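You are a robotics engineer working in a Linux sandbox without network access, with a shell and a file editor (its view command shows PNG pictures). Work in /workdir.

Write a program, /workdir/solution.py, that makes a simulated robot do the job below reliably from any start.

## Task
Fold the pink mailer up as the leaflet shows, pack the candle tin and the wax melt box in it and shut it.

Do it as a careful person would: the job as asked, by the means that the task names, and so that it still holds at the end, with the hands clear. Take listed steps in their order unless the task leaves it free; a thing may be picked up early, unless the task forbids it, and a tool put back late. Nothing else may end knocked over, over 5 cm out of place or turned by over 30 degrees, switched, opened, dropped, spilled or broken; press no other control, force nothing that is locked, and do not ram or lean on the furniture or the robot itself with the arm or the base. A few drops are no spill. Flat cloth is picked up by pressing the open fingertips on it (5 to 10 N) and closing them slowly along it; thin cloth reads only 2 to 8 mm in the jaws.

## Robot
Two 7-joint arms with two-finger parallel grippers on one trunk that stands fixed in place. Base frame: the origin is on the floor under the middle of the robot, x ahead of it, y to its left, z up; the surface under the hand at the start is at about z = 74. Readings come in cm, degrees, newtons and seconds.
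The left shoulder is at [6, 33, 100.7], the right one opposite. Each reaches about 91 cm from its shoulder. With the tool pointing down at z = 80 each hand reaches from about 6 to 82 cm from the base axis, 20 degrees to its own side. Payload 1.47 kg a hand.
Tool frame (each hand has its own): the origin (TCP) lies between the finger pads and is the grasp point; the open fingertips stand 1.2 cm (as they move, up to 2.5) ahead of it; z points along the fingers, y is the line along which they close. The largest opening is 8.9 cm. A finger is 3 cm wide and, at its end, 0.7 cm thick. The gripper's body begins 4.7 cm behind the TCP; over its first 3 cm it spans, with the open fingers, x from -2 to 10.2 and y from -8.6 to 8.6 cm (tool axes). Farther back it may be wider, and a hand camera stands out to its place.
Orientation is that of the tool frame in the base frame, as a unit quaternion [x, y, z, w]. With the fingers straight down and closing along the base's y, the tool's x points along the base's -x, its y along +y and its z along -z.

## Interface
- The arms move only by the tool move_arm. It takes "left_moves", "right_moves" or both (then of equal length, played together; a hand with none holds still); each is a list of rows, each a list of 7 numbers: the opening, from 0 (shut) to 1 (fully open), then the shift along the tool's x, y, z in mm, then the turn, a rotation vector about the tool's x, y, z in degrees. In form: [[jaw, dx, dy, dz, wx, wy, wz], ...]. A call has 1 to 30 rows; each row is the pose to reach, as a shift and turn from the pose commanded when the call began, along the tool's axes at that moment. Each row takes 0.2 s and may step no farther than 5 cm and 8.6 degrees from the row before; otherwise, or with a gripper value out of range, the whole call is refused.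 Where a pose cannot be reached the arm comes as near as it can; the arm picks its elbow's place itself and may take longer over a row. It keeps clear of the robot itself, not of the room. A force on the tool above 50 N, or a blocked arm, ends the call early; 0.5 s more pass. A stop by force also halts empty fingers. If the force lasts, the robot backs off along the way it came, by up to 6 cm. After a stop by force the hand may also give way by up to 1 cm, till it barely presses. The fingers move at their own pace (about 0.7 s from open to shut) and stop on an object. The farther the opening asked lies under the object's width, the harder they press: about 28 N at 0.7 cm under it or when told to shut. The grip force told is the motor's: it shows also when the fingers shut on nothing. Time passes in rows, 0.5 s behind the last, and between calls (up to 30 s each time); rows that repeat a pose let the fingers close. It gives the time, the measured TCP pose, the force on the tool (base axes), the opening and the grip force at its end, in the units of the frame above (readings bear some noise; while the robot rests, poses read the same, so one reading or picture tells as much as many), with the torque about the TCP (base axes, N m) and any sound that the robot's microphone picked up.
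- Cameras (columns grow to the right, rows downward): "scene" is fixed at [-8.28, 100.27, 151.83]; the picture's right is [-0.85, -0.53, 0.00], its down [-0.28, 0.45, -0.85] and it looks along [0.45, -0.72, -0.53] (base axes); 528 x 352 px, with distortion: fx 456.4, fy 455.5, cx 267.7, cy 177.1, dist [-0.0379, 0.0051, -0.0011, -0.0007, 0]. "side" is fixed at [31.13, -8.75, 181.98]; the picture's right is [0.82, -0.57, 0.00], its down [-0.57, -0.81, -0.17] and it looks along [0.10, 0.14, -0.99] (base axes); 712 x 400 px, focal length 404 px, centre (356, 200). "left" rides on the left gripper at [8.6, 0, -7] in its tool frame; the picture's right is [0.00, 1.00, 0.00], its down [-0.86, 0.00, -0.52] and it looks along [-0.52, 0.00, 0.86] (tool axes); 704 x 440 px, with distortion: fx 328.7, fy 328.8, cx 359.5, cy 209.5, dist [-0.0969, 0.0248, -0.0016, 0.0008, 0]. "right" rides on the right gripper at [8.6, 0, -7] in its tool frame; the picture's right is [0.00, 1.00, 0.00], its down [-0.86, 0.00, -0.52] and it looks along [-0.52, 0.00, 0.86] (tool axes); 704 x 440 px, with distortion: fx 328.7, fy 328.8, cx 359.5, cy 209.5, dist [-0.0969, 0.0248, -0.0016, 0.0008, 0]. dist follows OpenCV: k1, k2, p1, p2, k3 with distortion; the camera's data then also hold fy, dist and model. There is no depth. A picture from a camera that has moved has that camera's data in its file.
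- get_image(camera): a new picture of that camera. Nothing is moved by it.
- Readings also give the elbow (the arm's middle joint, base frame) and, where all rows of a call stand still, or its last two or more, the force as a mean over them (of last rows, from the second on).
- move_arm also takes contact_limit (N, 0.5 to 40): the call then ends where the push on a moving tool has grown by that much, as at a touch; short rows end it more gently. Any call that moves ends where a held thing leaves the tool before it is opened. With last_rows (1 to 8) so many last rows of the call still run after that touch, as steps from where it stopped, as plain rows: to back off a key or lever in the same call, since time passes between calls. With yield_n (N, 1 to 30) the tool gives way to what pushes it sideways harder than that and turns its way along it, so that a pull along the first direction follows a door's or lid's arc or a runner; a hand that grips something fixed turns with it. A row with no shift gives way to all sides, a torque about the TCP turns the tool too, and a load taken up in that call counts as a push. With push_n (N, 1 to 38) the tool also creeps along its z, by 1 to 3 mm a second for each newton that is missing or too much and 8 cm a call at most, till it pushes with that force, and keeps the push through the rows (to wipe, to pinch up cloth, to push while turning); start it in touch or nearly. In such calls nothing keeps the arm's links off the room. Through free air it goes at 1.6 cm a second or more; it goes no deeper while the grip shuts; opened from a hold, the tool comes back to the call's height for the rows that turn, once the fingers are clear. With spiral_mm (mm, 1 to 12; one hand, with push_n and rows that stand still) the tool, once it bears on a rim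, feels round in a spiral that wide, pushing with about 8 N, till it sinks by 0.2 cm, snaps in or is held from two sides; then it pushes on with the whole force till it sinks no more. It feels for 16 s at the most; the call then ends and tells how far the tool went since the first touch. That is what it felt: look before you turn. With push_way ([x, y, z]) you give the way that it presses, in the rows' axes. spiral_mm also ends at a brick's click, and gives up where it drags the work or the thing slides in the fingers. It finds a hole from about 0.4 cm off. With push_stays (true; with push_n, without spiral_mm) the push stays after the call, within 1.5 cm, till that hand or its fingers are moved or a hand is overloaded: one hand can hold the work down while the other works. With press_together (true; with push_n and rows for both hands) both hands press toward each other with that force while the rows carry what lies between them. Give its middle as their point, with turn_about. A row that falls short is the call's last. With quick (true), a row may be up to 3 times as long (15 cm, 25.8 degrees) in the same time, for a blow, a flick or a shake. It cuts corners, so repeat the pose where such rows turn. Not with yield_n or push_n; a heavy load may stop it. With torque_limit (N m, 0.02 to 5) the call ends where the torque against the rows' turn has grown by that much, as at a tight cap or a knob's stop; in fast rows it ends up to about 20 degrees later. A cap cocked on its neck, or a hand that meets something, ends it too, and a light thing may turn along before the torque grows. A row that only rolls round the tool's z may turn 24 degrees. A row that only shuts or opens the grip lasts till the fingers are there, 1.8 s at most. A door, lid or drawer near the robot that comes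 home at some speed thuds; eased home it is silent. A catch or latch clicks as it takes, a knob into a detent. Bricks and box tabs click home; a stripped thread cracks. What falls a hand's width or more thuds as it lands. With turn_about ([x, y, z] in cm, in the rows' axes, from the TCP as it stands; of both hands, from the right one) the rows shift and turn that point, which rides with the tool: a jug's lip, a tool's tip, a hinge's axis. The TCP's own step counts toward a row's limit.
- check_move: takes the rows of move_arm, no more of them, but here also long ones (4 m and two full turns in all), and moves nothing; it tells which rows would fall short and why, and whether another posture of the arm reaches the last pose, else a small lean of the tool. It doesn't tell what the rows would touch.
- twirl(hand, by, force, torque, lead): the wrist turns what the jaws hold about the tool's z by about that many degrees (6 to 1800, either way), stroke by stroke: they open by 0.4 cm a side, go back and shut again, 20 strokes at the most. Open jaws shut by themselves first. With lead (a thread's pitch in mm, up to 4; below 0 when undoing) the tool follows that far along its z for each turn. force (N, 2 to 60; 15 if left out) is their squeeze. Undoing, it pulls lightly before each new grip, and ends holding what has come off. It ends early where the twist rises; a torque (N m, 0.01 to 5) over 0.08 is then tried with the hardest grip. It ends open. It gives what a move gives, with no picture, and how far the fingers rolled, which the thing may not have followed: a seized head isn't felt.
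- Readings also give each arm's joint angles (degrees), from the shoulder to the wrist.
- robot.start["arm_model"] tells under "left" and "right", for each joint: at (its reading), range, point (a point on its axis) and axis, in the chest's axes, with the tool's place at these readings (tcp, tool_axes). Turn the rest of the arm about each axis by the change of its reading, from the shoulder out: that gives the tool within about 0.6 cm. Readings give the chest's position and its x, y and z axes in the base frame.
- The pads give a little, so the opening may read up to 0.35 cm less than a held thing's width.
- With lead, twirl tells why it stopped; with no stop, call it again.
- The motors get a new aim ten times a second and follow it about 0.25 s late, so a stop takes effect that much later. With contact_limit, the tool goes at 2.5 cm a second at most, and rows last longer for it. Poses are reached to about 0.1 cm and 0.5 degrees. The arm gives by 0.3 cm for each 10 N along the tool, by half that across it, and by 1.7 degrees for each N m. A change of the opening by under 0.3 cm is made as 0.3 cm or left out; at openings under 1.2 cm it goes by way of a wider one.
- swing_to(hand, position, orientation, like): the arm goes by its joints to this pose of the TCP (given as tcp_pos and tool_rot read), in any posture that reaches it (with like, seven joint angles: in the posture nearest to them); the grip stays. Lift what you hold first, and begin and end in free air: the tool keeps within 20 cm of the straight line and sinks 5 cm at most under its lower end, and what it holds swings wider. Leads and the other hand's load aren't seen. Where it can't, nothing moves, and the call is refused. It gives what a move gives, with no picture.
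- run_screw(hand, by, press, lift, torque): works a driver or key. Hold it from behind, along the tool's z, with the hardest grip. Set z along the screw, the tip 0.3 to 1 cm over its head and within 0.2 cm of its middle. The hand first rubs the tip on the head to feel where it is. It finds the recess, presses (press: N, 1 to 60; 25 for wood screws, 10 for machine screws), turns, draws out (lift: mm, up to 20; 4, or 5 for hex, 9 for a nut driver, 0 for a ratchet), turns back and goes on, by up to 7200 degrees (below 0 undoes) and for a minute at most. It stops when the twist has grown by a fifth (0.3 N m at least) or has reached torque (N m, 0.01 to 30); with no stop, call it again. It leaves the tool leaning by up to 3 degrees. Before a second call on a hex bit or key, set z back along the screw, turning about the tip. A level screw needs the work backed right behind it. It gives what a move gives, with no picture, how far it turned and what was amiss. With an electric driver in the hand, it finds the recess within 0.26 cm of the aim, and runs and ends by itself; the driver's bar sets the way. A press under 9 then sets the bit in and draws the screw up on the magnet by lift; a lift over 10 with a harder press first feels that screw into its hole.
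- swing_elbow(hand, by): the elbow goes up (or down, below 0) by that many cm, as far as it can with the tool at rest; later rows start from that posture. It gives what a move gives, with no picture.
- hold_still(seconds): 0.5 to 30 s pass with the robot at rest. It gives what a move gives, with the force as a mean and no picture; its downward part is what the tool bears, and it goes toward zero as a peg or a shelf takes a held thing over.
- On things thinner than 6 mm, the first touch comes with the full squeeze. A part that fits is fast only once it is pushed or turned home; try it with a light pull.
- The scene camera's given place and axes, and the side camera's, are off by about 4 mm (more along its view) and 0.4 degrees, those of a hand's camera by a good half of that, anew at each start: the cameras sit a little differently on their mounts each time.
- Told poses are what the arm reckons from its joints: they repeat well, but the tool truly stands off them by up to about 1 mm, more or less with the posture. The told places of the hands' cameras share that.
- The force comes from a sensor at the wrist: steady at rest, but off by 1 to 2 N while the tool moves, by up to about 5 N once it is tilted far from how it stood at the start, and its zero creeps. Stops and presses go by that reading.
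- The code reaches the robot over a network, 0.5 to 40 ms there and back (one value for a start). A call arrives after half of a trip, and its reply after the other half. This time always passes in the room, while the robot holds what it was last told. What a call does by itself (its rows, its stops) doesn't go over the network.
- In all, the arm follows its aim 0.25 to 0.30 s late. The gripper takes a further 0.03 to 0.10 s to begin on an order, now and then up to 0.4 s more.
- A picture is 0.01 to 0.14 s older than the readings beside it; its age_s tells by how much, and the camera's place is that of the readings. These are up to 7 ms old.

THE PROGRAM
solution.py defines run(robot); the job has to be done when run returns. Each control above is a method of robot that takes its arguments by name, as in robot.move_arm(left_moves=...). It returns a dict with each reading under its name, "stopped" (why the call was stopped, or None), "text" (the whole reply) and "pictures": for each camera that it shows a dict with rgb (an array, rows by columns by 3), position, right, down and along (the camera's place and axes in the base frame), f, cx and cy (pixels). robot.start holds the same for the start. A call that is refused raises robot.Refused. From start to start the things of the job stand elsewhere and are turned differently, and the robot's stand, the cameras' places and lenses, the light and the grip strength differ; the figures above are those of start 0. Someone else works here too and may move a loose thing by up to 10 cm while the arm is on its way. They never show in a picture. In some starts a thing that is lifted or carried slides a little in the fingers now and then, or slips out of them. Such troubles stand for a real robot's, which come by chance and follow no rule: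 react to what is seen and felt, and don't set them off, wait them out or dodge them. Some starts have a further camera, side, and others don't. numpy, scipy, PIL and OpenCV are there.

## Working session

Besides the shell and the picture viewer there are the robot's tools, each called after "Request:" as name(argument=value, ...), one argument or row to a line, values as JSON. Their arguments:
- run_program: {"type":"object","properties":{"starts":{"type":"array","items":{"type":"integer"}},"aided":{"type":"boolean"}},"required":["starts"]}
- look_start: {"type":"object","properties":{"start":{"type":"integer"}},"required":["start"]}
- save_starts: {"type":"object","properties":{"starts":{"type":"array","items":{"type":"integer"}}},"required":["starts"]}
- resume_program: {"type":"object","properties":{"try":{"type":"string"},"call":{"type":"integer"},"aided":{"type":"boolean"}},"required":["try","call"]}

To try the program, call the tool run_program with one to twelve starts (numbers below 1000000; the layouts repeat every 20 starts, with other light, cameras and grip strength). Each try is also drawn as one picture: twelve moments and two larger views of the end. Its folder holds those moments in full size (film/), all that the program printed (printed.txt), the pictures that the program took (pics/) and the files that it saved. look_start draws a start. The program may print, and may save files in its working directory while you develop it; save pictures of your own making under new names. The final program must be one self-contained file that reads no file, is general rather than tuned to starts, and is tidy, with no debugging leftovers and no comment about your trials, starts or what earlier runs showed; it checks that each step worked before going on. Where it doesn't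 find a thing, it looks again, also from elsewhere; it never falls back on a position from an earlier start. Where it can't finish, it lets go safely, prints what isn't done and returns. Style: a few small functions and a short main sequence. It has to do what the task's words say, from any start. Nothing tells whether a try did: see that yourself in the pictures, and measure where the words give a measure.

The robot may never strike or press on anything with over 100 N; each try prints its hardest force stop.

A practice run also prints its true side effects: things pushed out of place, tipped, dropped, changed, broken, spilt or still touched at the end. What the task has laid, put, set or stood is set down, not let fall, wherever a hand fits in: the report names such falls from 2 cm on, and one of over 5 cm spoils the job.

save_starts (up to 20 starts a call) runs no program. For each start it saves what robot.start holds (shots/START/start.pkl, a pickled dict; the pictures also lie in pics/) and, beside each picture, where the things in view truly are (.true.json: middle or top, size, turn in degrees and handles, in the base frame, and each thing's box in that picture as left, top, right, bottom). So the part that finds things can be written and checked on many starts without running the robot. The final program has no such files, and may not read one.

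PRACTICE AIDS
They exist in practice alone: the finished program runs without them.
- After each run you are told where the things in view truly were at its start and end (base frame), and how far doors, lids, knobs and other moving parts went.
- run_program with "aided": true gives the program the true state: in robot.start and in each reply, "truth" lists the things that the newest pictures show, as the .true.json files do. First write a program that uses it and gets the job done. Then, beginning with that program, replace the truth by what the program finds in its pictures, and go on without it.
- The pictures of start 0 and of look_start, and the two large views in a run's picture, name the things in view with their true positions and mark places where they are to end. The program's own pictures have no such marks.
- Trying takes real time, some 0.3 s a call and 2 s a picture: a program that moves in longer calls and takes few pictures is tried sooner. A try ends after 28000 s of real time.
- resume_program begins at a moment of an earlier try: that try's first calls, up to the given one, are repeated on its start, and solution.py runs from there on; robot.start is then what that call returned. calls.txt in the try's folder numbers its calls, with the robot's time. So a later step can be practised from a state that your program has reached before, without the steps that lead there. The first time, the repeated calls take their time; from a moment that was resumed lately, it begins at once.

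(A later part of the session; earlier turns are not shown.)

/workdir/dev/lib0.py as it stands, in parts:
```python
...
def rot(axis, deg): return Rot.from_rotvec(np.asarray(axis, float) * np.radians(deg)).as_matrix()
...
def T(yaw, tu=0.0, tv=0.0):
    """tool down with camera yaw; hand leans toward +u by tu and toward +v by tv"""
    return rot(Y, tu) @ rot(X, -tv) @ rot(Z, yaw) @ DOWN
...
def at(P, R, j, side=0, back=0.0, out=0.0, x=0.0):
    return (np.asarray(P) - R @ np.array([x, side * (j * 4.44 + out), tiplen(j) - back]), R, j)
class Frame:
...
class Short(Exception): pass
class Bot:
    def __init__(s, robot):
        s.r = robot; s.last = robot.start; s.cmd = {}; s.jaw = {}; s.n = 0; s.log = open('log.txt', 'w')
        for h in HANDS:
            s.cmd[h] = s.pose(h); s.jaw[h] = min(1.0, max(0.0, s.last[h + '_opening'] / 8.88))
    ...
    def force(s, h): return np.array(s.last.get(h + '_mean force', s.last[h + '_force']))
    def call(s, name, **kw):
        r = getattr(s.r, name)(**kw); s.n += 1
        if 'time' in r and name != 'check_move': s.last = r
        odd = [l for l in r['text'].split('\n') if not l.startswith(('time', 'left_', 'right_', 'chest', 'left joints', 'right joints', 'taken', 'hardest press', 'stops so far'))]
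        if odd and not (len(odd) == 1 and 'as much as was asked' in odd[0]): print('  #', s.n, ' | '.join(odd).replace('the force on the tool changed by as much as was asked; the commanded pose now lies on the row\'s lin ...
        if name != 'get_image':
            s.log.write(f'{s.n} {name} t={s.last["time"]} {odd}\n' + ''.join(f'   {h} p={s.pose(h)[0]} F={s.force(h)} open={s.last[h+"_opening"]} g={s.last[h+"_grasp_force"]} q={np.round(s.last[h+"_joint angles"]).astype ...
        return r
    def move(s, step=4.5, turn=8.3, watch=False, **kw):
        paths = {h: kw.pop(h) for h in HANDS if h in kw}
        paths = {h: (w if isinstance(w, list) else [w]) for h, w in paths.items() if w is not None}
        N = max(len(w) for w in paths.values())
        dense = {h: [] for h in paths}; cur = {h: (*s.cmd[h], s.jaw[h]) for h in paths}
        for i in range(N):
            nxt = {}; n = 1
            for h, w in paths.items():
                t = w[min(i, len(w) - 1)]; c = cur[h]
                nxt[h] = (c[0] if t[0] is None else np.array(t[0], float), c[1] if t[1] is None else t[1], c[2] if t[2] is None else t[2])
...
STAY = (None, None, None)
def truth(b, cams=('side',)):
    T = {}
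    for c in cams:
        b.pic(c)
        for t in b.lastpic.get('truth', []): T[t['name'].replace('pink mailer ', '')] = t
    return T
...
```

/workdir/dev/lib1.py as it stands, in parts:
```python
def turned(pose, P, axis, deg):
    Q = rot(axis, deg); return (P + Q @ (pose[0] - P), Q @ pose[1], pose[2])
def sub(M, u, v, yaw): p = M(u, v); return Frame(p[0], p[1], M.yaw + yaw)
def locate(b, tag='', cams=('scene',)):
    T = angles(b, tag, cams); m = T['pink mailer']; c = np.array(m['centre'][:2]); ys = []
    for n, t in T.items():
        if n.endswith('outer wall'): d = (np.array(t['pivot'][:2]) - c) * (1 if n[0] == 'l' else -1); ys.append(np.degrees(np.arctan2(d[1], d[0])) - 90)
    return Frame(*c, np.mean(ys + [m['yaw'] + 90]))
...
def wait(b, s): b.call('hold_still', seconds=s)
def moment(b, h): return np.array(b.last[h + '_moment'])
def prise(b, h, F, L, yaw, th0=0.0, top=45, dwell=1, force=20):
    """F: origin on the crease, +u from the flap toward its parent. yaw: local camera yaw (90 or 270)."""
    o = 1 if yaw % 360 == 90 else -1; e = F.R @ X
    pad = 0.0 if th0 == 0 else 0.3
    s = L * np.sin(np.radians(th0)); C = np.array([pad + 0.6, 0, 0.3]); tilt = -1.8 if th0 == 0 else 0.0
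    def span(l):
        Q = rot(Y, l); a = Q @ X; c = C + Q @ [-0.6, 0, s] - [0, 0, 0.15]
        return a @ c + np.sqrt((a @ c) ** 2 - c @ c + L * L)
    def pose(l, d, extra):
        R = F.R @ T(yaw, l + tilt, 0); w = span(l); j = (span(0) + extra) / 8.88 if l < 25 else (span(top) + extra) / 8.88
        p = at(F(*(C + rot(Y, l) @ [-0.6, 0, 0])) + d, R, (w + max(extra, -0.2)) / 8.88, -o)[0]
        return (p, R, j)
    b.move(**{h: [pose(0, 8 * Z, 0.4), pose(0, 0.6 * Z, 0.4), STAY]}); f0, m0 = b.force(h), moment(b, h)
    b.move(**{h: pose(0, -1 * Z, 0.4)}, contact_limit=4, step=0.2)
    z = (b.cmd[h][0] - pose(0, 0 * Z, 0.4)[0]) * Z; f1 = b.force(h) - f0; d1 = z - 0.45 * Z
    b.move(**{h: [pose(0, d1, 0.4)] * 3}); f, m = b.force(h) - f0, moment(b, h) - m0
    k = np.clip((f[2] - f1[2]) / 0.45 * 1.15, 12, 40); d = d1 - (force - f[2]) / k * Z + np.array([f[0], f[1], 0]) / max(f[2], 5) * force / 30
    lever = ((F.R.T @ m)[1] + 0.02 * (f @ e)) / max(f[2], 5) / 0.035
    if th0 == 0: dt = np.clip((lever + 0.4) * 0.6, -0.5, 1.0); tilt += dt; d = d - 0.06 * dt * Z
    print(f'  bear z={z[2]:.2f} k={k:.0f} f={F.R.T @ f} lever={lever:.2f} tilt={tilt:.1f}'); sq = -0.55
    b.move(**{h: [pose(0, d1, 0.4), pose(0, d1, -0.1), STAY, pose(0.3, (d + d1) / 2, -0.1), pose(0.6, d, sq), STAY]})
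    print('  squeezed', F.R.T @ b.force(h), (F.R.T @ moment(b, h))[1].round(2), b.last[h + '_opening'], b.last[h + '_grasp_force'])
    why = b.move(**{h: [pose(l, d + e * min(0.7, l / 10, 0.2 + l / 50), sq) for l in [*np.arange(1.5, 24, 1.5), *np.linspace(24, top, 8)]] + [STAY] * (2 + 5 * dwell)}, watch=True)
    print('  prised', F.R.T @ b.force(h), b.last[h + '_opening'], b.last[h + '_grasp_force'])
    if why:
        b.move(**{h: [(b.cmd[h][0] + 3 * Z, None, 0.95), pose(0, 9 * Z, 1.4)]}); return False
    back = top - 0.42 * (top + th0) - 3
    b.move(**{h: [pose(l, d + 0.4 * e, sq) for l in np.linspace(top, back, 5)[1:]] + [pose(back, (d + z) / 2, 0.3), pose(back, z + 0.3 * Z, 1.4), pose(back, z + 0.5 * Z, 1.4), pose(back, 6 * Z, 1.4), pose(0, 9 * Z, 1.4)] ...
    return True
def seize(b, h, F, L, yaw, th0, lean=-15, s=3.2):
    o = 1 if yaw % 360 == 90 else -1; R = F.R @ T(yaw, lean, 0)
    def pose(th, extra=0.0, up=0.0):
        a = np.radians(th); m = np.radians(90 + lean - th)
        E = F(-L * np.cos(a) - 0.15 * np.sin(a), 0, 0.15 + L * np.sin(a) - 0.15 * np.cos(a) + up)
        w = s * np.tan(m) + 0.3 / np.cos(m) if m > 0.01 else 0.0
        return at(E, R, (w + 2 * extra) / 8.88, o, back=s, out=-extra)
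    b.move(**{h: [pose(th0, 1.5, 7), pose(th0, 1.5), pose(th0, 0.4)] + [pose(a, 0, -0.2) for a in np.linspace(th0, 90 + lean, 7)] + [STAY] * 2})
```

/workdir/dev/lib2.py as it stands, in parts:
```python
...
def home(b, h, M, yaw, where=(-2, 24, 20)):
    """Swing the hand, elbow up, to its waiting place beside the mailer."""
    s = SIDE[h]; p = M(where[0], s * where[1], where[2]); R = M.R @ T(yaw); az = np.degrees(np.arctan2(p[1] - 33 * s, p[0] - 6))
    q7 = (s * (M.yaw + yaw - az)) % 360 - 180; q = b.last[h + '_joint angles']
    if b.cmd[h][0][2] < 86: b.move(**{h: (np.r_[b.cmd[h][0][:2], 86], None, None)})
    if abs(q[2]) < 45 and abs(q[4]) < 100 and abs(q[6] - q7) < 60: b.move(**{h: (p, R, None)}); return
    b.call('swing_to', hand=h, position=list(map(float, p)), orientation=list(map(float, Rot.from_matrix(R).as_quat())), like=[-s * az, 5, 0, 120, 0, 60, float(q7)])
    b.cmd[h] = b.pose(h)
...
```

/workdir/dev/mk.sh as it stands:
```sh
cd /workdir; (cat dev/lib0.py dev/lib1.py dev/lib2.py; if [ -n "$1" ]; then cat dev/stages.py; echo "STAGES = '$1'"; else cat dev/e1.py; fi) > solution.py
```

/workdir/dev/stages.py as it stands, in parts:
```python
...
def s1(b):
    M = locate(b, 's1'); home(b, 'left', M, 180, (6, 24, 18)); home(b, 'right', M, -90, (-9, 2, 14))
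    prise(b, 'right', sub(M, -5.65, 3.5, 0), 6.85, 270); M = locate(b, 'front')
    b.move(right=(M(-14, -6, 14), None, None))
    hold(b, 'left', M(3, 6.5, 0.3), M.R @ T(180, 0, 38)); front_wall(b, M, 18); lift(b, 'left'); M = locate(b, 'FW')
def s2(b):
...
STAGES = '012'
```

Request:
resume_program(
  try="033_start19",
  call=24,
  aided=true,
)

```text
start 19: the program ran to its end; ended at 100 s after 27 calls; force stops 0; side effects: none; picture: runs/034_start19/film.png
truly, at the start (base frame, cm): pink mailer middle [42.1, 11.2, 74.1], turned -82.0 degrees; candle tin middle [33.5, -20.5, 75.3], turned -38.0 degrees; pink mailer inside top [42.5, 11.2, 74.3], turned -82.0 degrees; wax melt box middle [53.2, -18.7, 75.0], turned -15.0 degrees; grooved post middle [48.7, -44.0, 80.8], turned -90.0 degrees; lantern roof middle [59.9, -38.0, 76.7], turned -90.0 degrees; grooved post middle [44.2, -44.0, 80.8], turned -90.0 degrees; grooved post middle [39.7, -44.0, 80.8], turned -90.0 degrees; pink mailer left outer wall middle [40.3, 23.8, 74.1], turned to -0.0 degrees (shut 90.0, open 0.0); red pillar candle middle [35.9, -34.0, 77.5], turned 90.0 degrees; pink mailer left wall top middle [39.8, 27.6, 74.1], turned to 0.0 degrees (shut 90.0, open 0.0); pink mailer left back ear middle [49.4, 23.8, 74.1], turned to 0.0 degrees (shut 90.0, open 0.0); pink mailer left front ear middle [31.6, 21.3, 74.1], turned to -0.0 degrees (shut 90.0, open 0.0); pink mailer left inner wall middle [39.2, 31.3, 74.1], turned to 0.0 degrees (shut 90.0, open 0.0); pink mailer back wall middle [51.2, 12.5, 74.1], turned to -0.0 degrees (shut 90.0, open 0.0); post holder middle [41.9, -44.0, 75.2], turned -90.0 degrees
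truly, at the end (base frame, cm): pink mailer middle [41.4, 9.4, 74.2], turned -87.0 degrees; candle tin middle [33.5, -20.5, 75.3], turned -38.0 degrees; pink mailer inside top [41.8, 9.4, 74.3], turned -87.0 degrees; wax melt box middle [53.2, -18.7, 75.0], turned -15.0 degrees; pink mailer left outer wall middle [40.7, 22.2, 74.2], turned to 0.0 degrees (shut 90.0, open 0.0); pink mailer left back ear middle [49.7, 21.4, 74.2], turned to 0.2 degrees (shut 90.0, open 0.0); pink mailer left wall top middle [40.5, 26.0, 74.2], turned to -0.6 degrees (shut 90.0, open 0.0); pink mailer back wall middle [50.5, 9.9, 74.2], turned to 0.0 degrees (shut 90.0, open 0.0); pink mailer left inner wall middle [40.3, 29.5, 75.2], turned to 18.7 degrees (shut 90.0, open 0.0); pink mailer front wall middle [32.3, 8.9, 74.2], turned to 0.1 degrees (shut 90.0, open 0.0); pink mailer left front ear middle [31.8, 20.4, 74.2], turned to 0.2 degrees (shut 90.0, open 0.0); pink mailer right front ear middle [33.1, -2.6, 74.2], turned to 0.1 degrees (shut 90.0, open 0.0); pink mailer left lid wing middle [58.8, 21.1, 74.2], turned to 0.0 degrees (shut 90.0, open 0.0); pink mailer right outer wall middle [42.1, -3.4, 74.2], turned to 0.0 degrees (shut 90.0, open 0.0); pink mailer lid middle [59.4, 10.4, 74.2], turned to -0.0 degrees (shut 90.0, open 0.0); pink mailer right wall top middle [42.3, -7.2, 74.2], turned to -0.2 degrees (shut 90.0, open 0.0)
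truly, parts that move: pink mailer left outer wall turns from 90 (shut) to 0 (open) degrees: -0 at the start, -0.1 to 0.4 on the way, 0 at the end; pink mailer left wall top turns from 90 (shut) to 0 (open) degrees: 0 at the start, -0.6 to 1.7 on the way, -0.6 at the end; pink mailer left back ear turns from 90 (shut) to 0 (open) degrees: 0 at the start, 0 to 0.2 on the way, 0.2 at the end; pink mailer left front ear turns from 90 (shut) to 0 (open) degrees: -0 at the start, -0 to 0.2 on the way, 0.2 at the end; pink mailer left inner wall turns from 90 (shut) to 0 (open) degrees: 0 at the start, 0 to 43.5 on the way, 18.7 at the end; pink mailer back wall turns from 90 (shut) to 0 (open) degrees: -0 at the start, -0 to -0 on the way, 0 at the end; pink mailer right wall top turns from 90 (shut) to 0 (open) degrees: 0 at the start, -0.7 to 1.3 on the way, -0.2 at the end; pink mailer right outer wall turns from 90 (shut) to 0 (open) degrees: -0 at the start, -0.1 to 0.6 on the way, 0 at the end
[1] s1 t=51.4 [41.2, 9.5, 74.2] -87.0 0 RIW=14.8 FL [ 0.2  0.3 -0.3] FR [ 0.1  0.2 -0.3]
  bear z=-0.11 k=20 f=[-0.66 -2.88  8.19] lever=0.05 tilt=-1.5
  squeezed [-4.53 -0.48 15.9 ] -0.38 6.56 10.6
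  # 9 stopped in row 11 (right hand): the held thing left the tool; 
  prised [-0.4  -0.08  1.9 ] 6.24 0.1
[11] front t=70.6 [41.5, 9.4, 74.2] -87.0 0 LIW=18.8 FL [ 0.3  0.2 -0.5] FR [ 0.3 -0.1 -0.4]
hold left [ 0.2 -1.4 13. ]
[18] 130 t=84.4 [41.5, 9.4, 74.1] -87.0 0 LIW=18.7 FL [ 1.2 -0.5 12.4] FR [-0.1  0.3 -0.1]
[20] jam t=87.4 [41.5, 9.4, 74.1] -87.0 0 LIW=18.7 FL [ 0.9 -0.2 12.7] FR [-0.2  0.2  0.1]
[23] held t=96.0 [41.5, 9.4, 74.1] -87.0 0 LIW=18.7 FL [ 1.16 -0.39 12.59] FR [-0.22 -0.02 -0.12]
[27] FW t=100.1 [41.4, 9.4, 74.2] -87.0 0 LIW=18.7 FL [0.9 0.5 0.2] FR [ 0.   0.1 -0.1]
== stage 1 ends at call 27
```

```bash
cd /workdir; cat > dev/e1.py <<'E'
def fw(b):
    T_ = truth(b, ('right',)); t = T_.get('front wall'); return t['now'] if t else -99
def run(robot):
    b = Bot(robot); h = 'right'; yaw = 270; o = -1; L = 6.85
    M = locate(b, 's1'); home(b, 'left', M, 180, (6, 24, 18)); home(b, 'right', M, -90, (-9, 2, 14))
    def pose(F, l, d, extra, tilt, pad):
        C = np.array([pad + 0.6, 0, 0.3]); R = F.R @ T(yaw, l + tilt, 0); w = L + pad
        p = at(F(*(C + rot(Y, l) @ [-0.6, 0, 0])) + d, R, (w + max(extra, -0.2)) / 8.88, -o)[0]
        return (p, R, (w + extra) / 8.88)
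    F = sub(M, -5.65, 3.5, 0); e = F.R @ X
    for tilt, pad, sq, dz, bias, pre in [(-1.5, 0, -0.55, 1.0, 1, 0.6), (-1.5, 0, -0.55, 1.0, 0, 0.6), (-2.5, 0, -0.55, 1.0, 1, 0.0), (-2.5, 0.3, -0.55, 1.0, 1, 0.0), (-2.5, 0.3, -0.9, 1.3, 1, 0.0), (-3.5, 0.3, -0.55, 1.3, 1, 0.0),
                                   (-2.5, 0.3, -0.35, 1.0, 1, 0.0), (-2.5, 0.3, -0.35, 1.0, 2, 0.0), (-2.0, 0.7, -0.55, 1.0, 1, 0.0), (-2.0, 0.3, -0.55, 0.6, 1, 0.0)]:
        P = lambda l, d, x: pose(F, l, d, x, tilt, pad); d1 = -0.5 * Z; d = -(0.1 + dz) * Z
        b.move(**{h: [P(0, 1.0 * Z, 0.4), P(0, 0.3 * Z, 0.4), P(0, 0 * Z, 0.4), P(0, d1, 0.4), STAY, P(0, d1, -0.1), STAY, P(pre / 2, (d + d1) / 2, -0.1), P(pre, d, sq), STAY, STAY]})
        rd = lambda: f'f={F.R.T @ b.force(h)} m={(F.R.T @ moment(b, h))[1]:.2f} o={b.last[h + "_opening"]} g={b.last[h + "_grasp_force"]}'
        s1 = rd()
        b.move(**{h: [P(l, d + bias * e * min(0.7, l / 10, 0.2 + l / 50), sq) for l in np.arange(1.5, 8, 1.5)] + [STAY] * 2}, watch=True)
        s2 = rd(); a1 = fw(b); wait(b, 1.5); a2 = fw(b)
        print((tilt, pad, sq, dz, bias, pre), s1, '|', s2, '| FW', a1, a2)
        b.move(**{h: [P(3, d, sq), P(0, d1, 0.0), P(0, 0.3 * Z, 0.4), P(0, 1.0 * Z, 0.4)]})
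        T_ = truth(b, ('right', )); m = T_['pink mailer']; M = Frame(*m['centre'][:2], m['yaw'] + 90); F = sub(M, -5.65, 3.5, 0); e = F.R @ X
E
sh dev/mk.sh
```

```text
(no output)
```

Request:
resume_program(
  try="033_start19",
  call=24,
  aided=true,
)

```text
start 19: the program ran to its end; ended at 150 s after 78 calls; force stops 0; side effects: none; picture: runs/035_start19/film.png
truly, at the start (base frame, cm): pink mailer middle [42.1, 11.2, 74.1], turned -82.0 degrees; candle tin middle [33.5, -20.5, 75.3], turned -38.0 degrees; pink mailer inside top [42.5, 11.2, 74.3], turned -82.0 degrees; wax melt box middle [53.2, -18.7, 75.0], turned -15.0 degrees; grooved post middle [48.7, -44.0, 80.8], turned -90.0 degrees; lantern roof middle [59.9, -38.0, 76.7], turned -90.0 degrees; grooved post middle [44.2, -44.0, 80.8], turned -90.0 degrees; grooved post middle [39.7, -44.0, 80.8], turned -90.0 degrees; pink mailer left outer wall middle [40.3, 23.8, 74.1], turned to -0.0 degrees (shut 90.0, open 0.0); red pillar candle middle [35.9, -34.0, 77.5], turned 90.0 degrees; pink mailer left wall top middle [39.8, 27.6, 74.1], turned to 0.0 degrees (shut 90.0, open 0.0); pink mailer left back ear middle [49.4, 23.8, 74.1], turned to 0.0 degrees (shut 90.0, open 0.0); pink mailer left front ear middle [31.6, 21.3, 74.1], turned to -0.0 degrees (shut 90.0, open 0.0); pink mailer left inner wall middle [39.2, 31.3, 74.1], turned to 0.0 degrees (shut 90.0, open 0.0); pink mailer back wall middle [51.2, 12.5, 74.1], turned to -0.0 degrees (shut 90.0, open 0.0); post holder middle [41.9, -44.0, 75.2], turned -90.0 degrees
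truly, at the end (base frame, cm): pink mailer middle [46.0, 10.9, 74.2], turned -93.0 degrees; candle tin middle [33.5, -20.5, 75.3], turned -38.0 degrees; pink mailer inside top [46.4, 10.9, 74.3], turned -93.0 degrees; wax melt box middle [53.2, -18.7, 75.0], turned -15.0 degrees; pink mailer front wall middle [36.9, 11.3, 74.2], turned to 0.5 degrees (shut 90.0, open 0.0); pink mailer left front ear middle [37.6, 22.8, 74.2], turned to 0.5 degrees (shut 90.0, open 0.0); pink mailer left outer wall middle [46.6, 23.7, 74.2], turned to 0.1 degrees (shut 90.0, open 0.0); pink mailer right front ear middle [36.5, -0.2, 74.2], turned to 0.5 degrees (shut 90.0, open 0.0); pink mailer left inner wall middle [46.9, 31.0, 75.2], turned to 18.3 degrees (shut 90.0, open 0.0); pink mailer right outer wall middle [45.4, -1.9, 74.2], turned to 0.0 degrees (shut 90.0, open 0.0); pink mailer back wall middle [55.1, 10.5, 74.1], turned to -0.0 degrees (shut 90.0, open 0.0); pink mailer left back ear middle [55.5, 22.0, 74.2], turned to 0.4 degrees (shut 90.0, open 0.0); pink mailer right wall top middle [45.2, -5.7, 74.2], turned to -0.3 degrees (shut 90.0, open 0.0); pink mailer right back ear middle [54.4, -1.0, 74.2], turned to 0.2 degrees (shut 90.0, open 0.0); pink mailer right inner wall middle [45.0, -9.3, 75.1], turned to 16.2 degrees (shut 90.0, open 0.0); pink mailer lid middle [64.0, 10.1, 74.2], turned to 0.0 degrees (shut 90.0, open 0.0)
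truly, parts that move: pink mailer left outer wall turns from 90 (shut) to 0 (open) degrees: -0 at the start, -0 to 0.5 on the way, 0.1 at the end; pink mailer left wall top turns from 90 (shut) to 0 (open) degrees: 0 at the start, -0.6 to 0 on the way, -0.4 at the end; pink mailer left back ear turns from 90 (shut) to 0 (open) degrees: 0 at the start, 0 to 0.4 on the way, 0.4 at the end; pink mailer left front ear turns from 90 (shut) to 0 (open) degrees: -0 at the start, -0 to 0.5 on the way, 0.5 at the end; pink mailer left inner wall turns from 90 (shut) to 0 (open) degrees: 0 at the start, 0 to 18.9 on the way, 18.3 at the end; pink mailer back wall turns from 90 (shut) to 0 (open) degrees: -0 at the start, -0.1 to -0 on the way, -0 at the end; pink mailer right inner wall turns from 90 (shut) to 0 (open) degrees: 14.8 at the start, 14.8 to 16.2 on the way, 16.2 at the end; pink mailer right wall top turns from 90 (shut) to 0 (open) degrees: -0.1 at the start, -0.3 to -0.1 on the way, -0.3 at the end
[1] s1 t=51.4 [41.2, 9.5, 74.2] -87.0 0 RIW=14.8 FL [ 0.2  0.3 -0.3] FR [ 0.1  0.2 -0.3]
(-1.5, 0, -0.55, 1.0, 1, 0.6) f=[-4.05 -2.16 15.71] m=-0.29 o=6.48 g=8.8 | f=[-5.71 -1.81 13.67] m=-0.46 o=6.64 g=12.0 | FW 5.9 5.9
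  # 12 stopped in row 11 (right hand): the held thing left the tool; 
(-1.5, 0, -0.55, 1.0, 0, 0.6) f=[-2.57 -2.01 15.2 ] m=-0.06 o=6.48 g=7.6 | f=[-2.57 -1.61 13.33] m=-0.52 o=6.59 g=10.7 | FW 5.3 5.3
(-2.5, 0, -0.55, 1.0, 1, 0.0) f=[-5.92 -5.55 20.1 ] m=0.55 o=6.53 g=7.5 | f=[-5.37 -0.98 13.29] m=-0.48 o=6.56 g=11.5 | FW 5.5 5.5
  # 27 stopped in row 11 (right hand): the held thing left the tool; 
(-2.5, 0.3, -0.55, 1.0, 1, 0.0) f=[-3.96 -3.43 19.6 ] m=0.38 o=6.85 g=7.6 | f=[-5.59 -1.55 13.63] m=-0.39 o=6.96 g=12.6 | FW 4.2 4.2
  # 35 stopped in row 10 (right hand): the held thing left the tool; 
(-2.5, 0.3, -0.9, 1.3, 1, 0.0) f=[-8.7 -8.3 27.7] m=0.86 o=6.72 g=12.2 | f=[-4.23  0.62 15.88] m=-0.51 o=6.8 g=16.3 | FW 2.8 2.8
(-3.5, 0.3, -0.55, 1.3, 1, 0.0) f=[ -9.38 -10.17  25.66] m=0.89 o=7.04 g=11.4 | f=[-5.99 -1.11 14.53] m=-0.48 o=6.91 g=12.7 | FW 3.3 3.3
(-2.5, 0.3, -0.35, 1.0, 1, 0.0) f=[-6.4  -4.45 16.23] m=0.35 o=7.04 g=10.2 | f=[-6.15 -1.4  11.76] m=-0.34 o=7.07 g=10.8 | FW 5.4 5.4
(-2.5, 0.3, -0.35, 1.0, 2, 0.0) f=[-5.46 -4.6  15.89] m=0.34 o=7.04 g=7.9 | f=[-12.88  -4.73  14.3 ] m=-0.34 o=7.23 g=16.0 | FW 6.3 6.3
  # 64 stopped in row 11 (right hand): the held thing left the tool; 
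(-2.0, 0.7, -0.55, 1.0, 1, 0.0) f=[-9.52 -5.34 18.7 ] m=0.63 o=7.39 g=11.2 | f=[-13.33  -4.9   14.56] m=-0.33 o=7.55 g=18.3 | FW 5.4 5.4
(-2.0, 0.3, -0.55, 0.6, 1, 0.0) f=[-8.58 -3.92 13.22] m=0.12 o=6.8 g=9.1 | f=[-11.81  -4.51  10.93] m=-0.24 o=6.91 g=12.3 | FW 7.8 7.8
```

```bash
cd /workdir; ls runs/035_start19/pics | grep png | tr '\n' ' '; python3 - <<'E'
import cv2,glob,numpy as np
fs=sorted(glob.glob('runs/035_start19/pics/*right.png'))
im=cv2.imread(fs[1]); print(len(fs))
cv2.imwrite('v/a.png',cv2.resize(im[::-1,::-1],None,fx=1.5,fy=1.5))
E
```

```text
033_scene.png 034_scene.png 042_right.png 044_right.png 046_right.png 051_right.png 054_right.png 056_right.png 060_right.png 062_right.png 064_right.png 069_right.png 071_right.png 074_right.png 079_right.png 081_right.png 083_right.png 087_right.png 089_right.png 091_right.png 095_right.png 097_right.png 099_right.png 103_right.png 105_right.png 107_right.png 112_right.png 114_right.png 116_right.png 120_right.png 122_right.png 124_right.png 30
```

View /workdir/v/a.png

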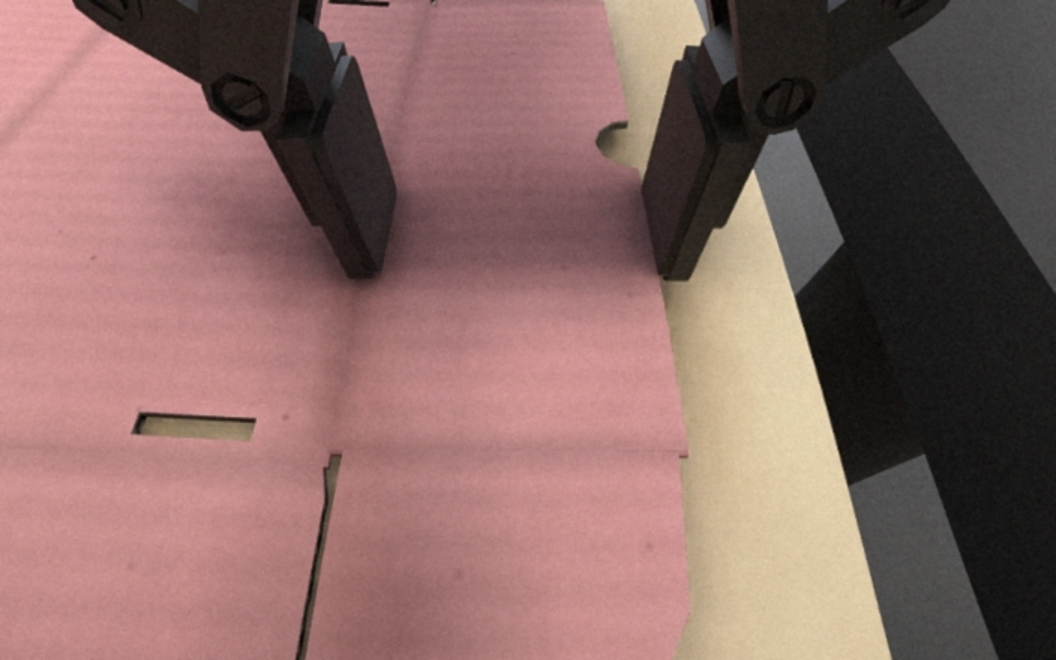

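```bash
cd /workdir; python3 - <<'E'
s=open('dev/e1.py').read()
a=s.index('    for tilt, pad'); b=s.index('        P = lambda')
s=s[:a]+"""    for tilt, pad, sq, dz, bias, pre in [(-1.5, 0, -0.55, 1.0, 1, 0.6), (-1.5, 0, -0.55, 1.0, 0, 0.6), (-1.5, 0.3, -0.55, 1.0, 0, 0.0), (-2.0, 0.3, -0.35, 1.0, 0, 0.0), (-2.0, 0.3, -0.55, 1.0, 0, 0.0), (-2.0, 0.3, -0.55, 0.6, 0, 0.0),
                                   (-2.0, 0.3, -0.35, 1.0, 1, 0.0), (-2.0, 0.3, -0.55, 0.6, 1, 0.0), (-1.5, 0.3, -0.8, 1.4, 0, 0.0), (-1.5, 0, -0.55, 1.0, 1, 0.6)]:
"""+s[b:]
s=s.replace("np.arange(1.5, 8, 1.5)","np.arange(1.5, 12.1, 1.5)").replace("; wait(b, 1.5); a2 = fw(b)","").replace("a1, a2)","a1, end=' ')").replace("[P(3, d, sq),","[P(7, d, sq), P(3, d, sq),")
s=s.replace("e = F.R @ X\n    for","e = F.R @ X\n    for")
s=s.rstrip()+"; print('rest', T_['front wall']['now'], m['centre'][:2])\n"
open('dev/e1.py','w').write(s)
s=open('dev/lib0.py').read()
s=s.replace("if odd and not (len(odd) == 1 and 'as much as was asked' in odd[0])","if odd and not (len(odd) == 1 and ('as much as was asked' in odd[0] or 'held thing' in odd[0] and not s.watch))").replace("s.n = 0;","s.n = 0; s.watch = False;").replace("        paths = {h: kw.pop(h)","        s.watch = watch\n        paths = {h: kw.pop(h)")
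open('dev/lib0.py','w').write(s)
E
sh dev/mk.sh
```

```text
(no output)
```

Request:
resume_program(
  try="033_start19",
  call=24,
  aided=true,
)

```text
start 19: the program ran to its end; ended at 133 s after 55 calls; force stops 0; side effects: none; picture: runs/036_start19/film.png
truly, at the start (base frame, cm): pink mailer middle [42.1, 11.2, 74.1], turned -82.0 degrees; candle tin middle [33.5, -20.5, 75.3], turned -38.0 degrees; pink mailer inside top [42.5, 11.2, 74.3], turned -82.0 degrees; wax melt box middle [53.2, -18.7, 75.0], turned -15.0 degrees; grooved post middle [48.7, -44.0, 80.8], turned -90.0 degrees; lantern roof middle [59.9, -38.0, 76.7], turned -90.0 degrees; grooved post middle [44.2, -44.0, 80.8], turned -90.0 degrees; grooved post middle [39.7, -44.0, 80.8], turned -90.0 degrees; pink mailer left outer wall middle [40.3, 23.8, 74.1], turned to -0.0 degrees (shut 90.0, open 0.0); red pillar candle middle [35.9, -34.0, 77.5], turned 90.0 degrees; pink mailer left wall top middle [39.8, 27.6, 74.1], turned to 0.0 degrees (shut 90.0, open 0.0); pink mailer left back ear middle [49.4, 23.8, 74.1], turned to 0.0 degrees (shut 90.0, open 0.0); pink mailer left front ear middle [31.6, 21.3, 74.1], turned to -0.0 degrees (shut 90.0, open 0.0); pink mailer left inner wall middle [39.2, 31.3, 74.1], turned to 0.0 degrees (shut 90.0, open 0.0); pink mailer back wall middle [51.2, 12.5, 74.1], turned to -0.0 degrees (shut 90.0, open 0.0); post holder middle [41.9, -44.0, 75.2], turned -90.0 degrees
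truly, at the end (base frame, cm): pink mailer middle [45.9, 10.2, 74.2], turned -94.0 degrees; candle tin middle [33.5, -20.5, 75.3], turned -38.0 degrees; pink mailer inside top [46.3, 10.2, 74.3], turned -94.0 degrees; wax melt box middle [53.2, -18.7, 75.0], turned -15.0 degrees; pink mailer front wall middle [36.8, 10.9, 74.2], turned to 1.0 degrees (shut 90.0, open 0.0); pink mailer left front ear middle [37.8, 22.4, 74.2], turned to 0.1 degrees (shut 90.0, open 0.0); pink mailer left outer wall middle [46.8, 23.0, 74.2], turned to 0.0 degrees (shut 90.0, open 0.0); pink mailer right front ear middle [36.1, -0.6, 74.2], turned to 0.4 degrees (shut 90.0, open 0.0); pink mailer left inner wall middle [47.3, 30.3, 75.2], turned to 18.4 degrees (shut 90.0, open 0.0); pink mailer back wall middle [55.0, 9.6, 74.2], turned to -0.0 degrees (shut 90.0, open 0.0); pink mailer right outer wall middle [45.0, -2.5, 74.2], turned to 0.0 degrees (shut 90.0, open 0.0); pink mailer left back ear middle [55.6, 21.1, 74.2], turned to 0.2 degrees (shut 90.0, open 0.0); pink mailer right wall top middle [44.7, -6.3, 74.2], turned to -0.2 degrees (shut 90.0, open 0.0); pink mailer right back ear middle [54.0, -1.9, 74.2], turned to 0.0 degrees (shut 90.0, open 0.0); pink mailer right inner wall middle [44.4, -9.9, 75.1], turned to 16.2 degrees (shut 90.0, open 0.0); pink mailer lid middle [63.9, 8.9, 74.2], turned to 0.0 degrees (shut 90.0, open 0.0)
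truly, parts that move: pink mailer left outer wall turns from 90 (shut) to 0 (open) degrees: -0 at the start, -0 to 0.3 on the way, 0 at the end; pink mailer left wall top turns from 90 (shut) to 0 (open) degrees: 0 at the start, -0.6 to 0 on the way, -0.5 at the end; pink mailer left back ear turns from 90 (shut) to 0 (open) degrees: 0 at the start, 0 to 0.2 on the way, 0.2 at the end; pink mailer left front ear turns from 90 (shut) to 0 (open) degrees: -0 at the start, -0 to 0.1 on the way, 0.1 at the end; pink mailer left inner wall turns from 90 (shut) to 0 (open) degrees: 0 at the start, 0 to 18.9 on the way, 18.4 at the end; pink mailer back wall turns from 90 (shut) to 0 (open) degrees: -0 at the start, -0.1 to -0 on the way, -0 at the end; pink mailer right inner wall turns from 90 (shut) to 0 (open) degrees: 14.8 at the start, 14.8 to 16.2 on the way, 16.2 at the end; pink mailer right wall top turns from 90 (shut) to 0 (open) degrees: -0.1 at the start, -0.2 to -0.1 on the way, -0.2 at the end
[1] s1 t=51.4 [41.2, 9.5, 74.2] -87.0 0 RIW=14.8 FL [ 0.2  0.3 -0.3] FR [ 0.1  0.2 -0.3]
(-1.5, 0, -0.55, 1.0, 1, 0.6) f=[-4.51 -3.2  15.98] m=-0.20 o=6.53 g=9.1 | f=[-5.41 -1.27 13.09] m=-0.48 o=6.69 g=11.9 | FW 10.4 rest 0.0 [41.9, 9.6]
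(-1.5, 0, -0.55, 1.0, 0, 0.6) f=[-5.2 -3.7 16.1] m=-0.33 o=6.53 g=10.4 | f=[-4.55 -2.27 13.44] m=-0.50 o=6.56 g=11.8 | FW 10.7 rest 0.2 [42.4, 9.6]
(-1.5, 0.3, -0.55, 1.0, 0, 0.0) f=[-5.01 -4.28 17.71] m=-0.05 o=6.85 g=9.9 | f=[-4.8  -2.58 14.09] m=-0.56 o=6.88 g=11.2 | FW 11.0 rest 1.0 [43.0, 9.7]
(-2.0, 0.3, -0.35, 1.0, 0, 0.0) f=[-6.42 -5.55 18.87] m=0.11 o=7.04 g=11.2 | f=[-4.39 -1.26 13.08] m=-0.52 o=7.04 g=10.9 | FW 11.3 rest 1.0 [43.5, 9.7]
(-2.0, 0.3, -0.55, 1.0, 0, 0.0) f=[-5.06 -4.21 18.36] m=0.39 o=6.85 g=7.3 | f=[-3.98 -1.74 13.42] m=-0.52 o=6.85 g=10.6 | FW 11.2 rest 0.9 [44.0, 9.8]
(-2.0, 0.3, -0.55, 0.6, 0, 0.0) f=[-2.64 -1.69 11.3 ] m=0.23 o=6.8 g=3.5 | f=[1.03 1.79 4.39] m=-0.12 o=6.72 g=1.0 | FW 0.1 rest 0.0 [44.3, 9.9]
(-2.0, 0.3, -0.35, 1.0, 1, 0.0) f=[-5.28 -4.74 16.45] m=0.09 o=6.96 g=8.7 | f=[-4.86 -0.68  9.96] m=-0.36 o=7.04 g=8.6 | FW 10.1 rest 1.0 [44.9, 10.0]
  # 42 stopped in row 6 (right hand): the held thing left the tool; 
(-2.0, 0.3, -0.55, 0.6, 1, 0.0) f=[-5.05 -2.09  9.64] m=0.08 o=6.59 g=6.5 | f=[-0.6   0.07  1.8 ] m=-0.05 o=6.59 g=0.5 | FW 0.0 rest 0.0 [45.8, 10.0]
(-1.5, 0.3, -0.8, 1.4, 0, 0.0) f=[-9.55 -9.41 25.44] m=-0.10 o=6.85 g=16.8 | f=[-9.63 -7.58 21.94] m=-0.66 o=6.96 g=19.6 | FW 11.2 rest 0.1 [45.9, 10.2]
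(-1.5, 0, -0.55, 1.0, 1, 0.6) f=[-8.57 -5.89 16.29] m=-0.38 o=6.69 g=12.8 | f=[-13.96  -6.14  16.73] m=-0.40 o=6.75 g=17.2 | FW 11.4 rest 1.0 [45.9, 10.2]
```

```bash
cd /workdir
python3 - <<'E'
s=open('dev/lib1.py').read()
a=s.index('def prise'); b=s.index('def seize')
s=s[:a]+'''def prise(b, h, F, L, yaw, th0=0.0, top=45, dwell=1, force=25):
    """F: origin on the crease, +u from the flap toward its parent. yaw: local camera yaw (90 or 270)."""
    o = 1 if yaw % 360 == 90 else -1; e = F.R @ X
    pad = 0.25 if th0 == 0 else 0.3
    s = L * np.sin(np.radians(th0)); C = np.array([pad + 0.6, 0, 0.3]); tilt = -1.8 if th0 == 0 else 0.0
    def span(l):
        Q = rot(Y, l); a = Q @ X; c = C + Q @ [-0.6, 0, s] - [0, 0, 0.15]
        return a @ c + np.sqrt((a @ c) ** 2 - c @ c + L * L)
    def pose(l, d, extra):
        R = F.R @ T(yaw, l + tilt, 0); w = span(l); j = (span(0) + extra) / 8.88 if l < 25 else (span(top) + extra) / 8.88
        p = at(F(*(C + rot(Y, l) @ [-0.6, 0, 0])) + d, R, (w + max(extra, -0.2)) / 8.88, -o)[0]
        return (p, R, j)
    b.move(**{h: [pose(0, 8 * Z, 0.4), pose(0, 0.6 * Z, 0.4), STAY]}); f0, m0 = b.force(h), moment(b, h)
    b.move(**{h: pose(0, -1 * Z, 0.4)}, contact_limit=4, step=0.2)
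    z = (b.cmd[h][0] - pose(0, 0 * Z, 0.4)[0]) * Z; f1 = b.force(h) - f0; d1 = z - 0.45 * Z
    b.move(**{h: [pose(0, d1, 0.4)] * 3}); f, m = b.force(h) - f0, moment(b, h) - m0
    k = np.clip((f[2] - f1[2]) / 0.45 * 1.15, 12, 40); d = d1 - (force - 2 - f[2]) / k * Z + np.array([f[0], f[1], 0]) / max(f[2], 5) * force / 30
    lever = ((F.R.T @ m)[1] + 0.02 * (f @ e)) / max(f[2], 5) / 0.035
    if th0 == 0: dt = np.clip((lever + 0.3) * 0.6, -0.5, 1.0); tilt += dt; d = d - 0.06 * dt * Z
    rd = lambda: f'f={F.R.T @ b.force(h)} o={b.last[h + "_opening"]} g={b.last[h + "_grasp_force"]}'
    out = f'  prise z={z[2]:.2f} k={k:.0f} lever={lever:.2f}'; sq = -0.6
    bias = lambda l: e * min(0.7, l / 10, 0.2 + l / 50)
    b.move(**{h: [pose(0, d1, 0.4), pose(0, d1, -0.1), STAY, pose(0.1, (d + d1) / 2, -0.1), pose(0.2, d, sq), STAY, STAY] + [pose(l, d + bias(l), sq) for l in (1, 2, 3.5)] + [STAY]})
    out += ' | ' + rd(); d = d - np.clip((force - (b.force(h) - f0)[2]) / k, -0.5, 0.5) * Z
    why = b.move(**{h: [pose(l, d + bias(l), sq) for l in [*np.arange(4, 24, 2), *np.linspace(24, top, 8)]] + [STAY] * (2 + 5 * dwell)}, watch=True)
    print(out, '|', rd())
    if why or b.last[h + '_grasp_force'] < 3:
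        b.move(**{h: [(b.cmd[h][0] + 3 * Z, None, 0.95), pose(0, 9 * Z, 1.4)]}); raise Short('prise')
    back = top - 0.42 * (top + th0) - 3
    b.move(**{h: [pose(l, d + 0.4 * e, sq) for l in np.linspace(top, back, 5)[1:]] + [pose(back, (d + z) / 2, 0.3), pose(back, z + 0.3 * Z, 1.4), pose(back, z + 0.5 * Z, 1.4), pose(back, 6 * Z, 1.4), pose(0, 9 * Z, 1.4)]})
    return True
'''+s[b:]
open('dev/lib1.py','w').write(s)
E
sh dev/mk.sh 123
```

```text
(no output)
```

Request:
resume_program(
  try="033_start19",
  call=24,
  aided=true,
)

```text
start 19: the program crashed; ended at 70 s after 10 calls; force stops 0; side effects: none; picture: runs/037_start19/film.png
truly, at the start (base frame, cm): pink mailer middle [42.1, 11.2, 74.1], turned -82.0 degrees; candle tin middle [33.5, -20.5, 75.3], turned -38.0 degrees; pink mailer inside top [42.5, 11.2, 74.3], turned -82.0 degrees; wax melt box middle [53.2, -18.7, 75.0], turned -15.0 degrees; grooved post middle [48.7, -44.0, 80.8], turned -90.0 degrees; lantern roof middle [59.9, -38.0, 76.7], turned -90.0 degrees; grooved post middle [44.2, -44.0, 80.8], turned -90.0 degrees; grooved post middle [39.7, -44.0, 80.8], turned -90.0 degrees; pink mailer left outer wall middle [40.3, 23.8, 74.1], turned to -0.0 degrees (shut 90.0, open 0.0); red pillar candle middle [35.9, -34.0, 77.5], turned 90.0 degrees; pink mailer left wall top middle [39.8, 27.6, 74.1], turned to 0.0 degrees (shut 90.0, open 0.0); pink mailer left back ear middle [49.4, 23.8, 74.1], turned to 0.0 degrees (shut 90.0, open 0.0); pink mailer left front ear middle [31.6, 21.3, 74.1], turned to -0.0 degrees (shut 90.0, open 0.0); pink mailer left inner wall middle [39.2, 31.3, 74.1], turned to 0.0 degrees (shut 90.0, open 0.0); pink mailer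 back wall middle [51.2, 12.5, 74.1], turned to -0.0 degrees (shut 90.0, open 0.0); post holder middle [41.9, -44.0, 75.2], turned -90.0 degrees
truly, at the end (base frame, cm): pink mailer middle [42.2, 9.5, 74.2], turned -88.0 degrees; candle tin middle [33.5, -20.5, 75.3], turned -38.0 degrees; pink mailer inside top [42.6, 9.5, 74.3], turned -88.0 degrees; wax melt box middle [53.2, -18.7, 75.0], turned -15.0 degrees; pink mailer front wall middle [33.1, 9.1, 74.2], turned to 0.0 degrees (shut 90.0, open 0.0); pink mailer left front ear middle [32.8, 20.6, 74.2], turned to 0.3 degrees (shut 90.0, open 0.0); pink mailer left outer wall middle [41.7, 22.3, 74.2], turned to 0.1 degrees (shut 90.0, open 0.0); pink mailer left inner wall middle [41.4, 29.6, 75.2], turned to 18.7 degrees (shut 90.0, open 0.0); pink mailer right front ear middle [33.6, -2.4, 74.2], turned to 0.0 degrees (shut 90.0, open 0.0); pink mailer right outer wall middle [42.6, -3.3, 74.2], turned to 0.1 degrees (shut 90.0, open 0.0); pink mailer left back ear middle [50.7, 21.3, 74.2], turned to 0.2 degrees (shut 90.0, open 0.0); pink mailer back wall middle [51.3, 9.8, 74.2], turned to -0.0 degrees (shut 90.0, open 0.0); pink mailer right wall top middle [42.8, -7.1, 74.2], turned to -0.2 degrees (shut 90.0, open 0.0); pink mailer left lid wing middle [59.8, 20.9, 74.2], turned to 0.1 degrees (shut 90.0, open 0.0); pink mailer right back ear middle [51.6, -1.7, 74.2], turned to 0.1 degrees (shut 90.0, open 0.0); pink mailer right inner wall middle [42.9, -10.7, 75.1], turned to 15.5 degrees (shut 90.0, open 0.0)
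truly, parts that move: pink mailer left outer wall turns from 90 (shut) to 0 (open) degrees: -0 at the start, -0 to 0.3 on the way, 0.1 at the end; pink mailer left wall top turns from 90 (shut) to 0 (open) degrees: 0 at the start, -0.6 to 0 on the way, -0.6 at the end; pink mailer left back ear turns from 90 (shut) to 0 (open) degrees: 0 at the start, 0 to 0.2 on the way, 0.2 at the end; pink mailer left front ear turns from 90 (shut) to 0 (open) degrees: -0 at the start, -0 to 0.3 on the way, 0.3 at the end; pink mailer left inner wall turns from 90 (shut) to 0 (open) degrees: 0 at the start, 0 to 18.9 on the way, 18.7 at the end; pink mailer back wall turns from 90 (shut) to 0 (open) degrees: -0 at the start, -0.1 to -0 on the way, -0 at the end; pink mailer right inner wall turns from 90 (shut) to 0 (open) degrees: 14.8 at the start, 14.8 to 15.5 on the way, 15.5 at the end; pink mailer right wall top turns from 90 (shut) to 0 (open) degrees: -0.1 at the start, -0.2 to -0.1 on the way, -0.2 at the end
[1] s1 t=51.4 [41.2, 9.5, 74.2] -87.0 0 RIW=14.8 FL [ 0.2  0.3 -0.3] FR [ 0.1  0.2 -0.3]
  # 9 stopped in row 9 (right hand): the held thing left the tool; 
  prise z=-0.11 k=13 lever=0.02 | f=[-5.39 -1.75 20.8 ] o=7.04 g=17.2 | f=[-1.12 -0.35  2.8 ] o=6.48 g=0.1
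Traceback (most recent call last):
  File "solution.py", line 284, in run
    for s in STAGES: globals()['s' + s](b); print('== stage', s, 'ends at call', b.n)
                     ~~~~~~~~~~~~~~~~~~^^^
  File "solution.py", line 260, in s1
    prise(b, 'right', sub(M, -5.65, 3.5, 0), 6.85, 270); M = locate(b, 'front')
    ~~~~~^^^^^^^^^^^^^^^^^^^^^^^^^^^^^^^^^^^^^^^^^^^^^^
  File "solution.py", line 153, in prise
    b.move(**{h: [(b.cmd[h][0] + 3 * Z, None, 0.95), pose(0, 9 * Z, 1.4)]}); raise Short('prise')
                                                                             ^^^^^^^^^^^^^^^^^^^^
<run_path>.Short: prise
```

```bash
cd /workdir; python3 - <<'E'
s=open('dev/lib1.py').read()
old=s[s.index("    why = b.move(**{h: [pose(l, d + bias(l), sq) for l in [*np.arange(4, 24, 2)"):s.index("    print(out, '|', rd())")]
new='''    for ls in ((4, 6, 8, 10), (12, 14, 16), (18, 20, 22), (24, 27, 30), (33, 36, 39, 42, top) + (top,) * (1 + 5 * dwell)):
        why = b.move(**{h: [pose(l, d + bias(l), sq) for l in ls]}, watch=True)
        if DBG: print('   ', ls[-1], rd(), truth(b, (h,)).get('front wall', {}).get('now'))
        if why: break
'''
s=s.replace(old,new).replace("def turned(","DBG = True\ndef turned(")
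open('dev/lib1.py','w').write(s)
s=open('dev/stages.py').read()
s=s.replace("    b.move(right=(M(-14, -6, 14), None, None))\n","    b.move(right=(M(-14, -6, 14), None, None)); globals()['DBG'] = False\n")
s=s.replace("    for s in STAGES: globals()['s' + s](b); print('== stage', s, 'ends at call', b.n)","""    try:
        for s in STAGES: globals()['s' + s](b); print('== stage', s, 'ends at call', b.n)
    except Short as e: print('SHORT', e)""")
open('dev/stages.py','w').write(s)
E
sh dev/mk.sh 123
```

```text
(no output)
```

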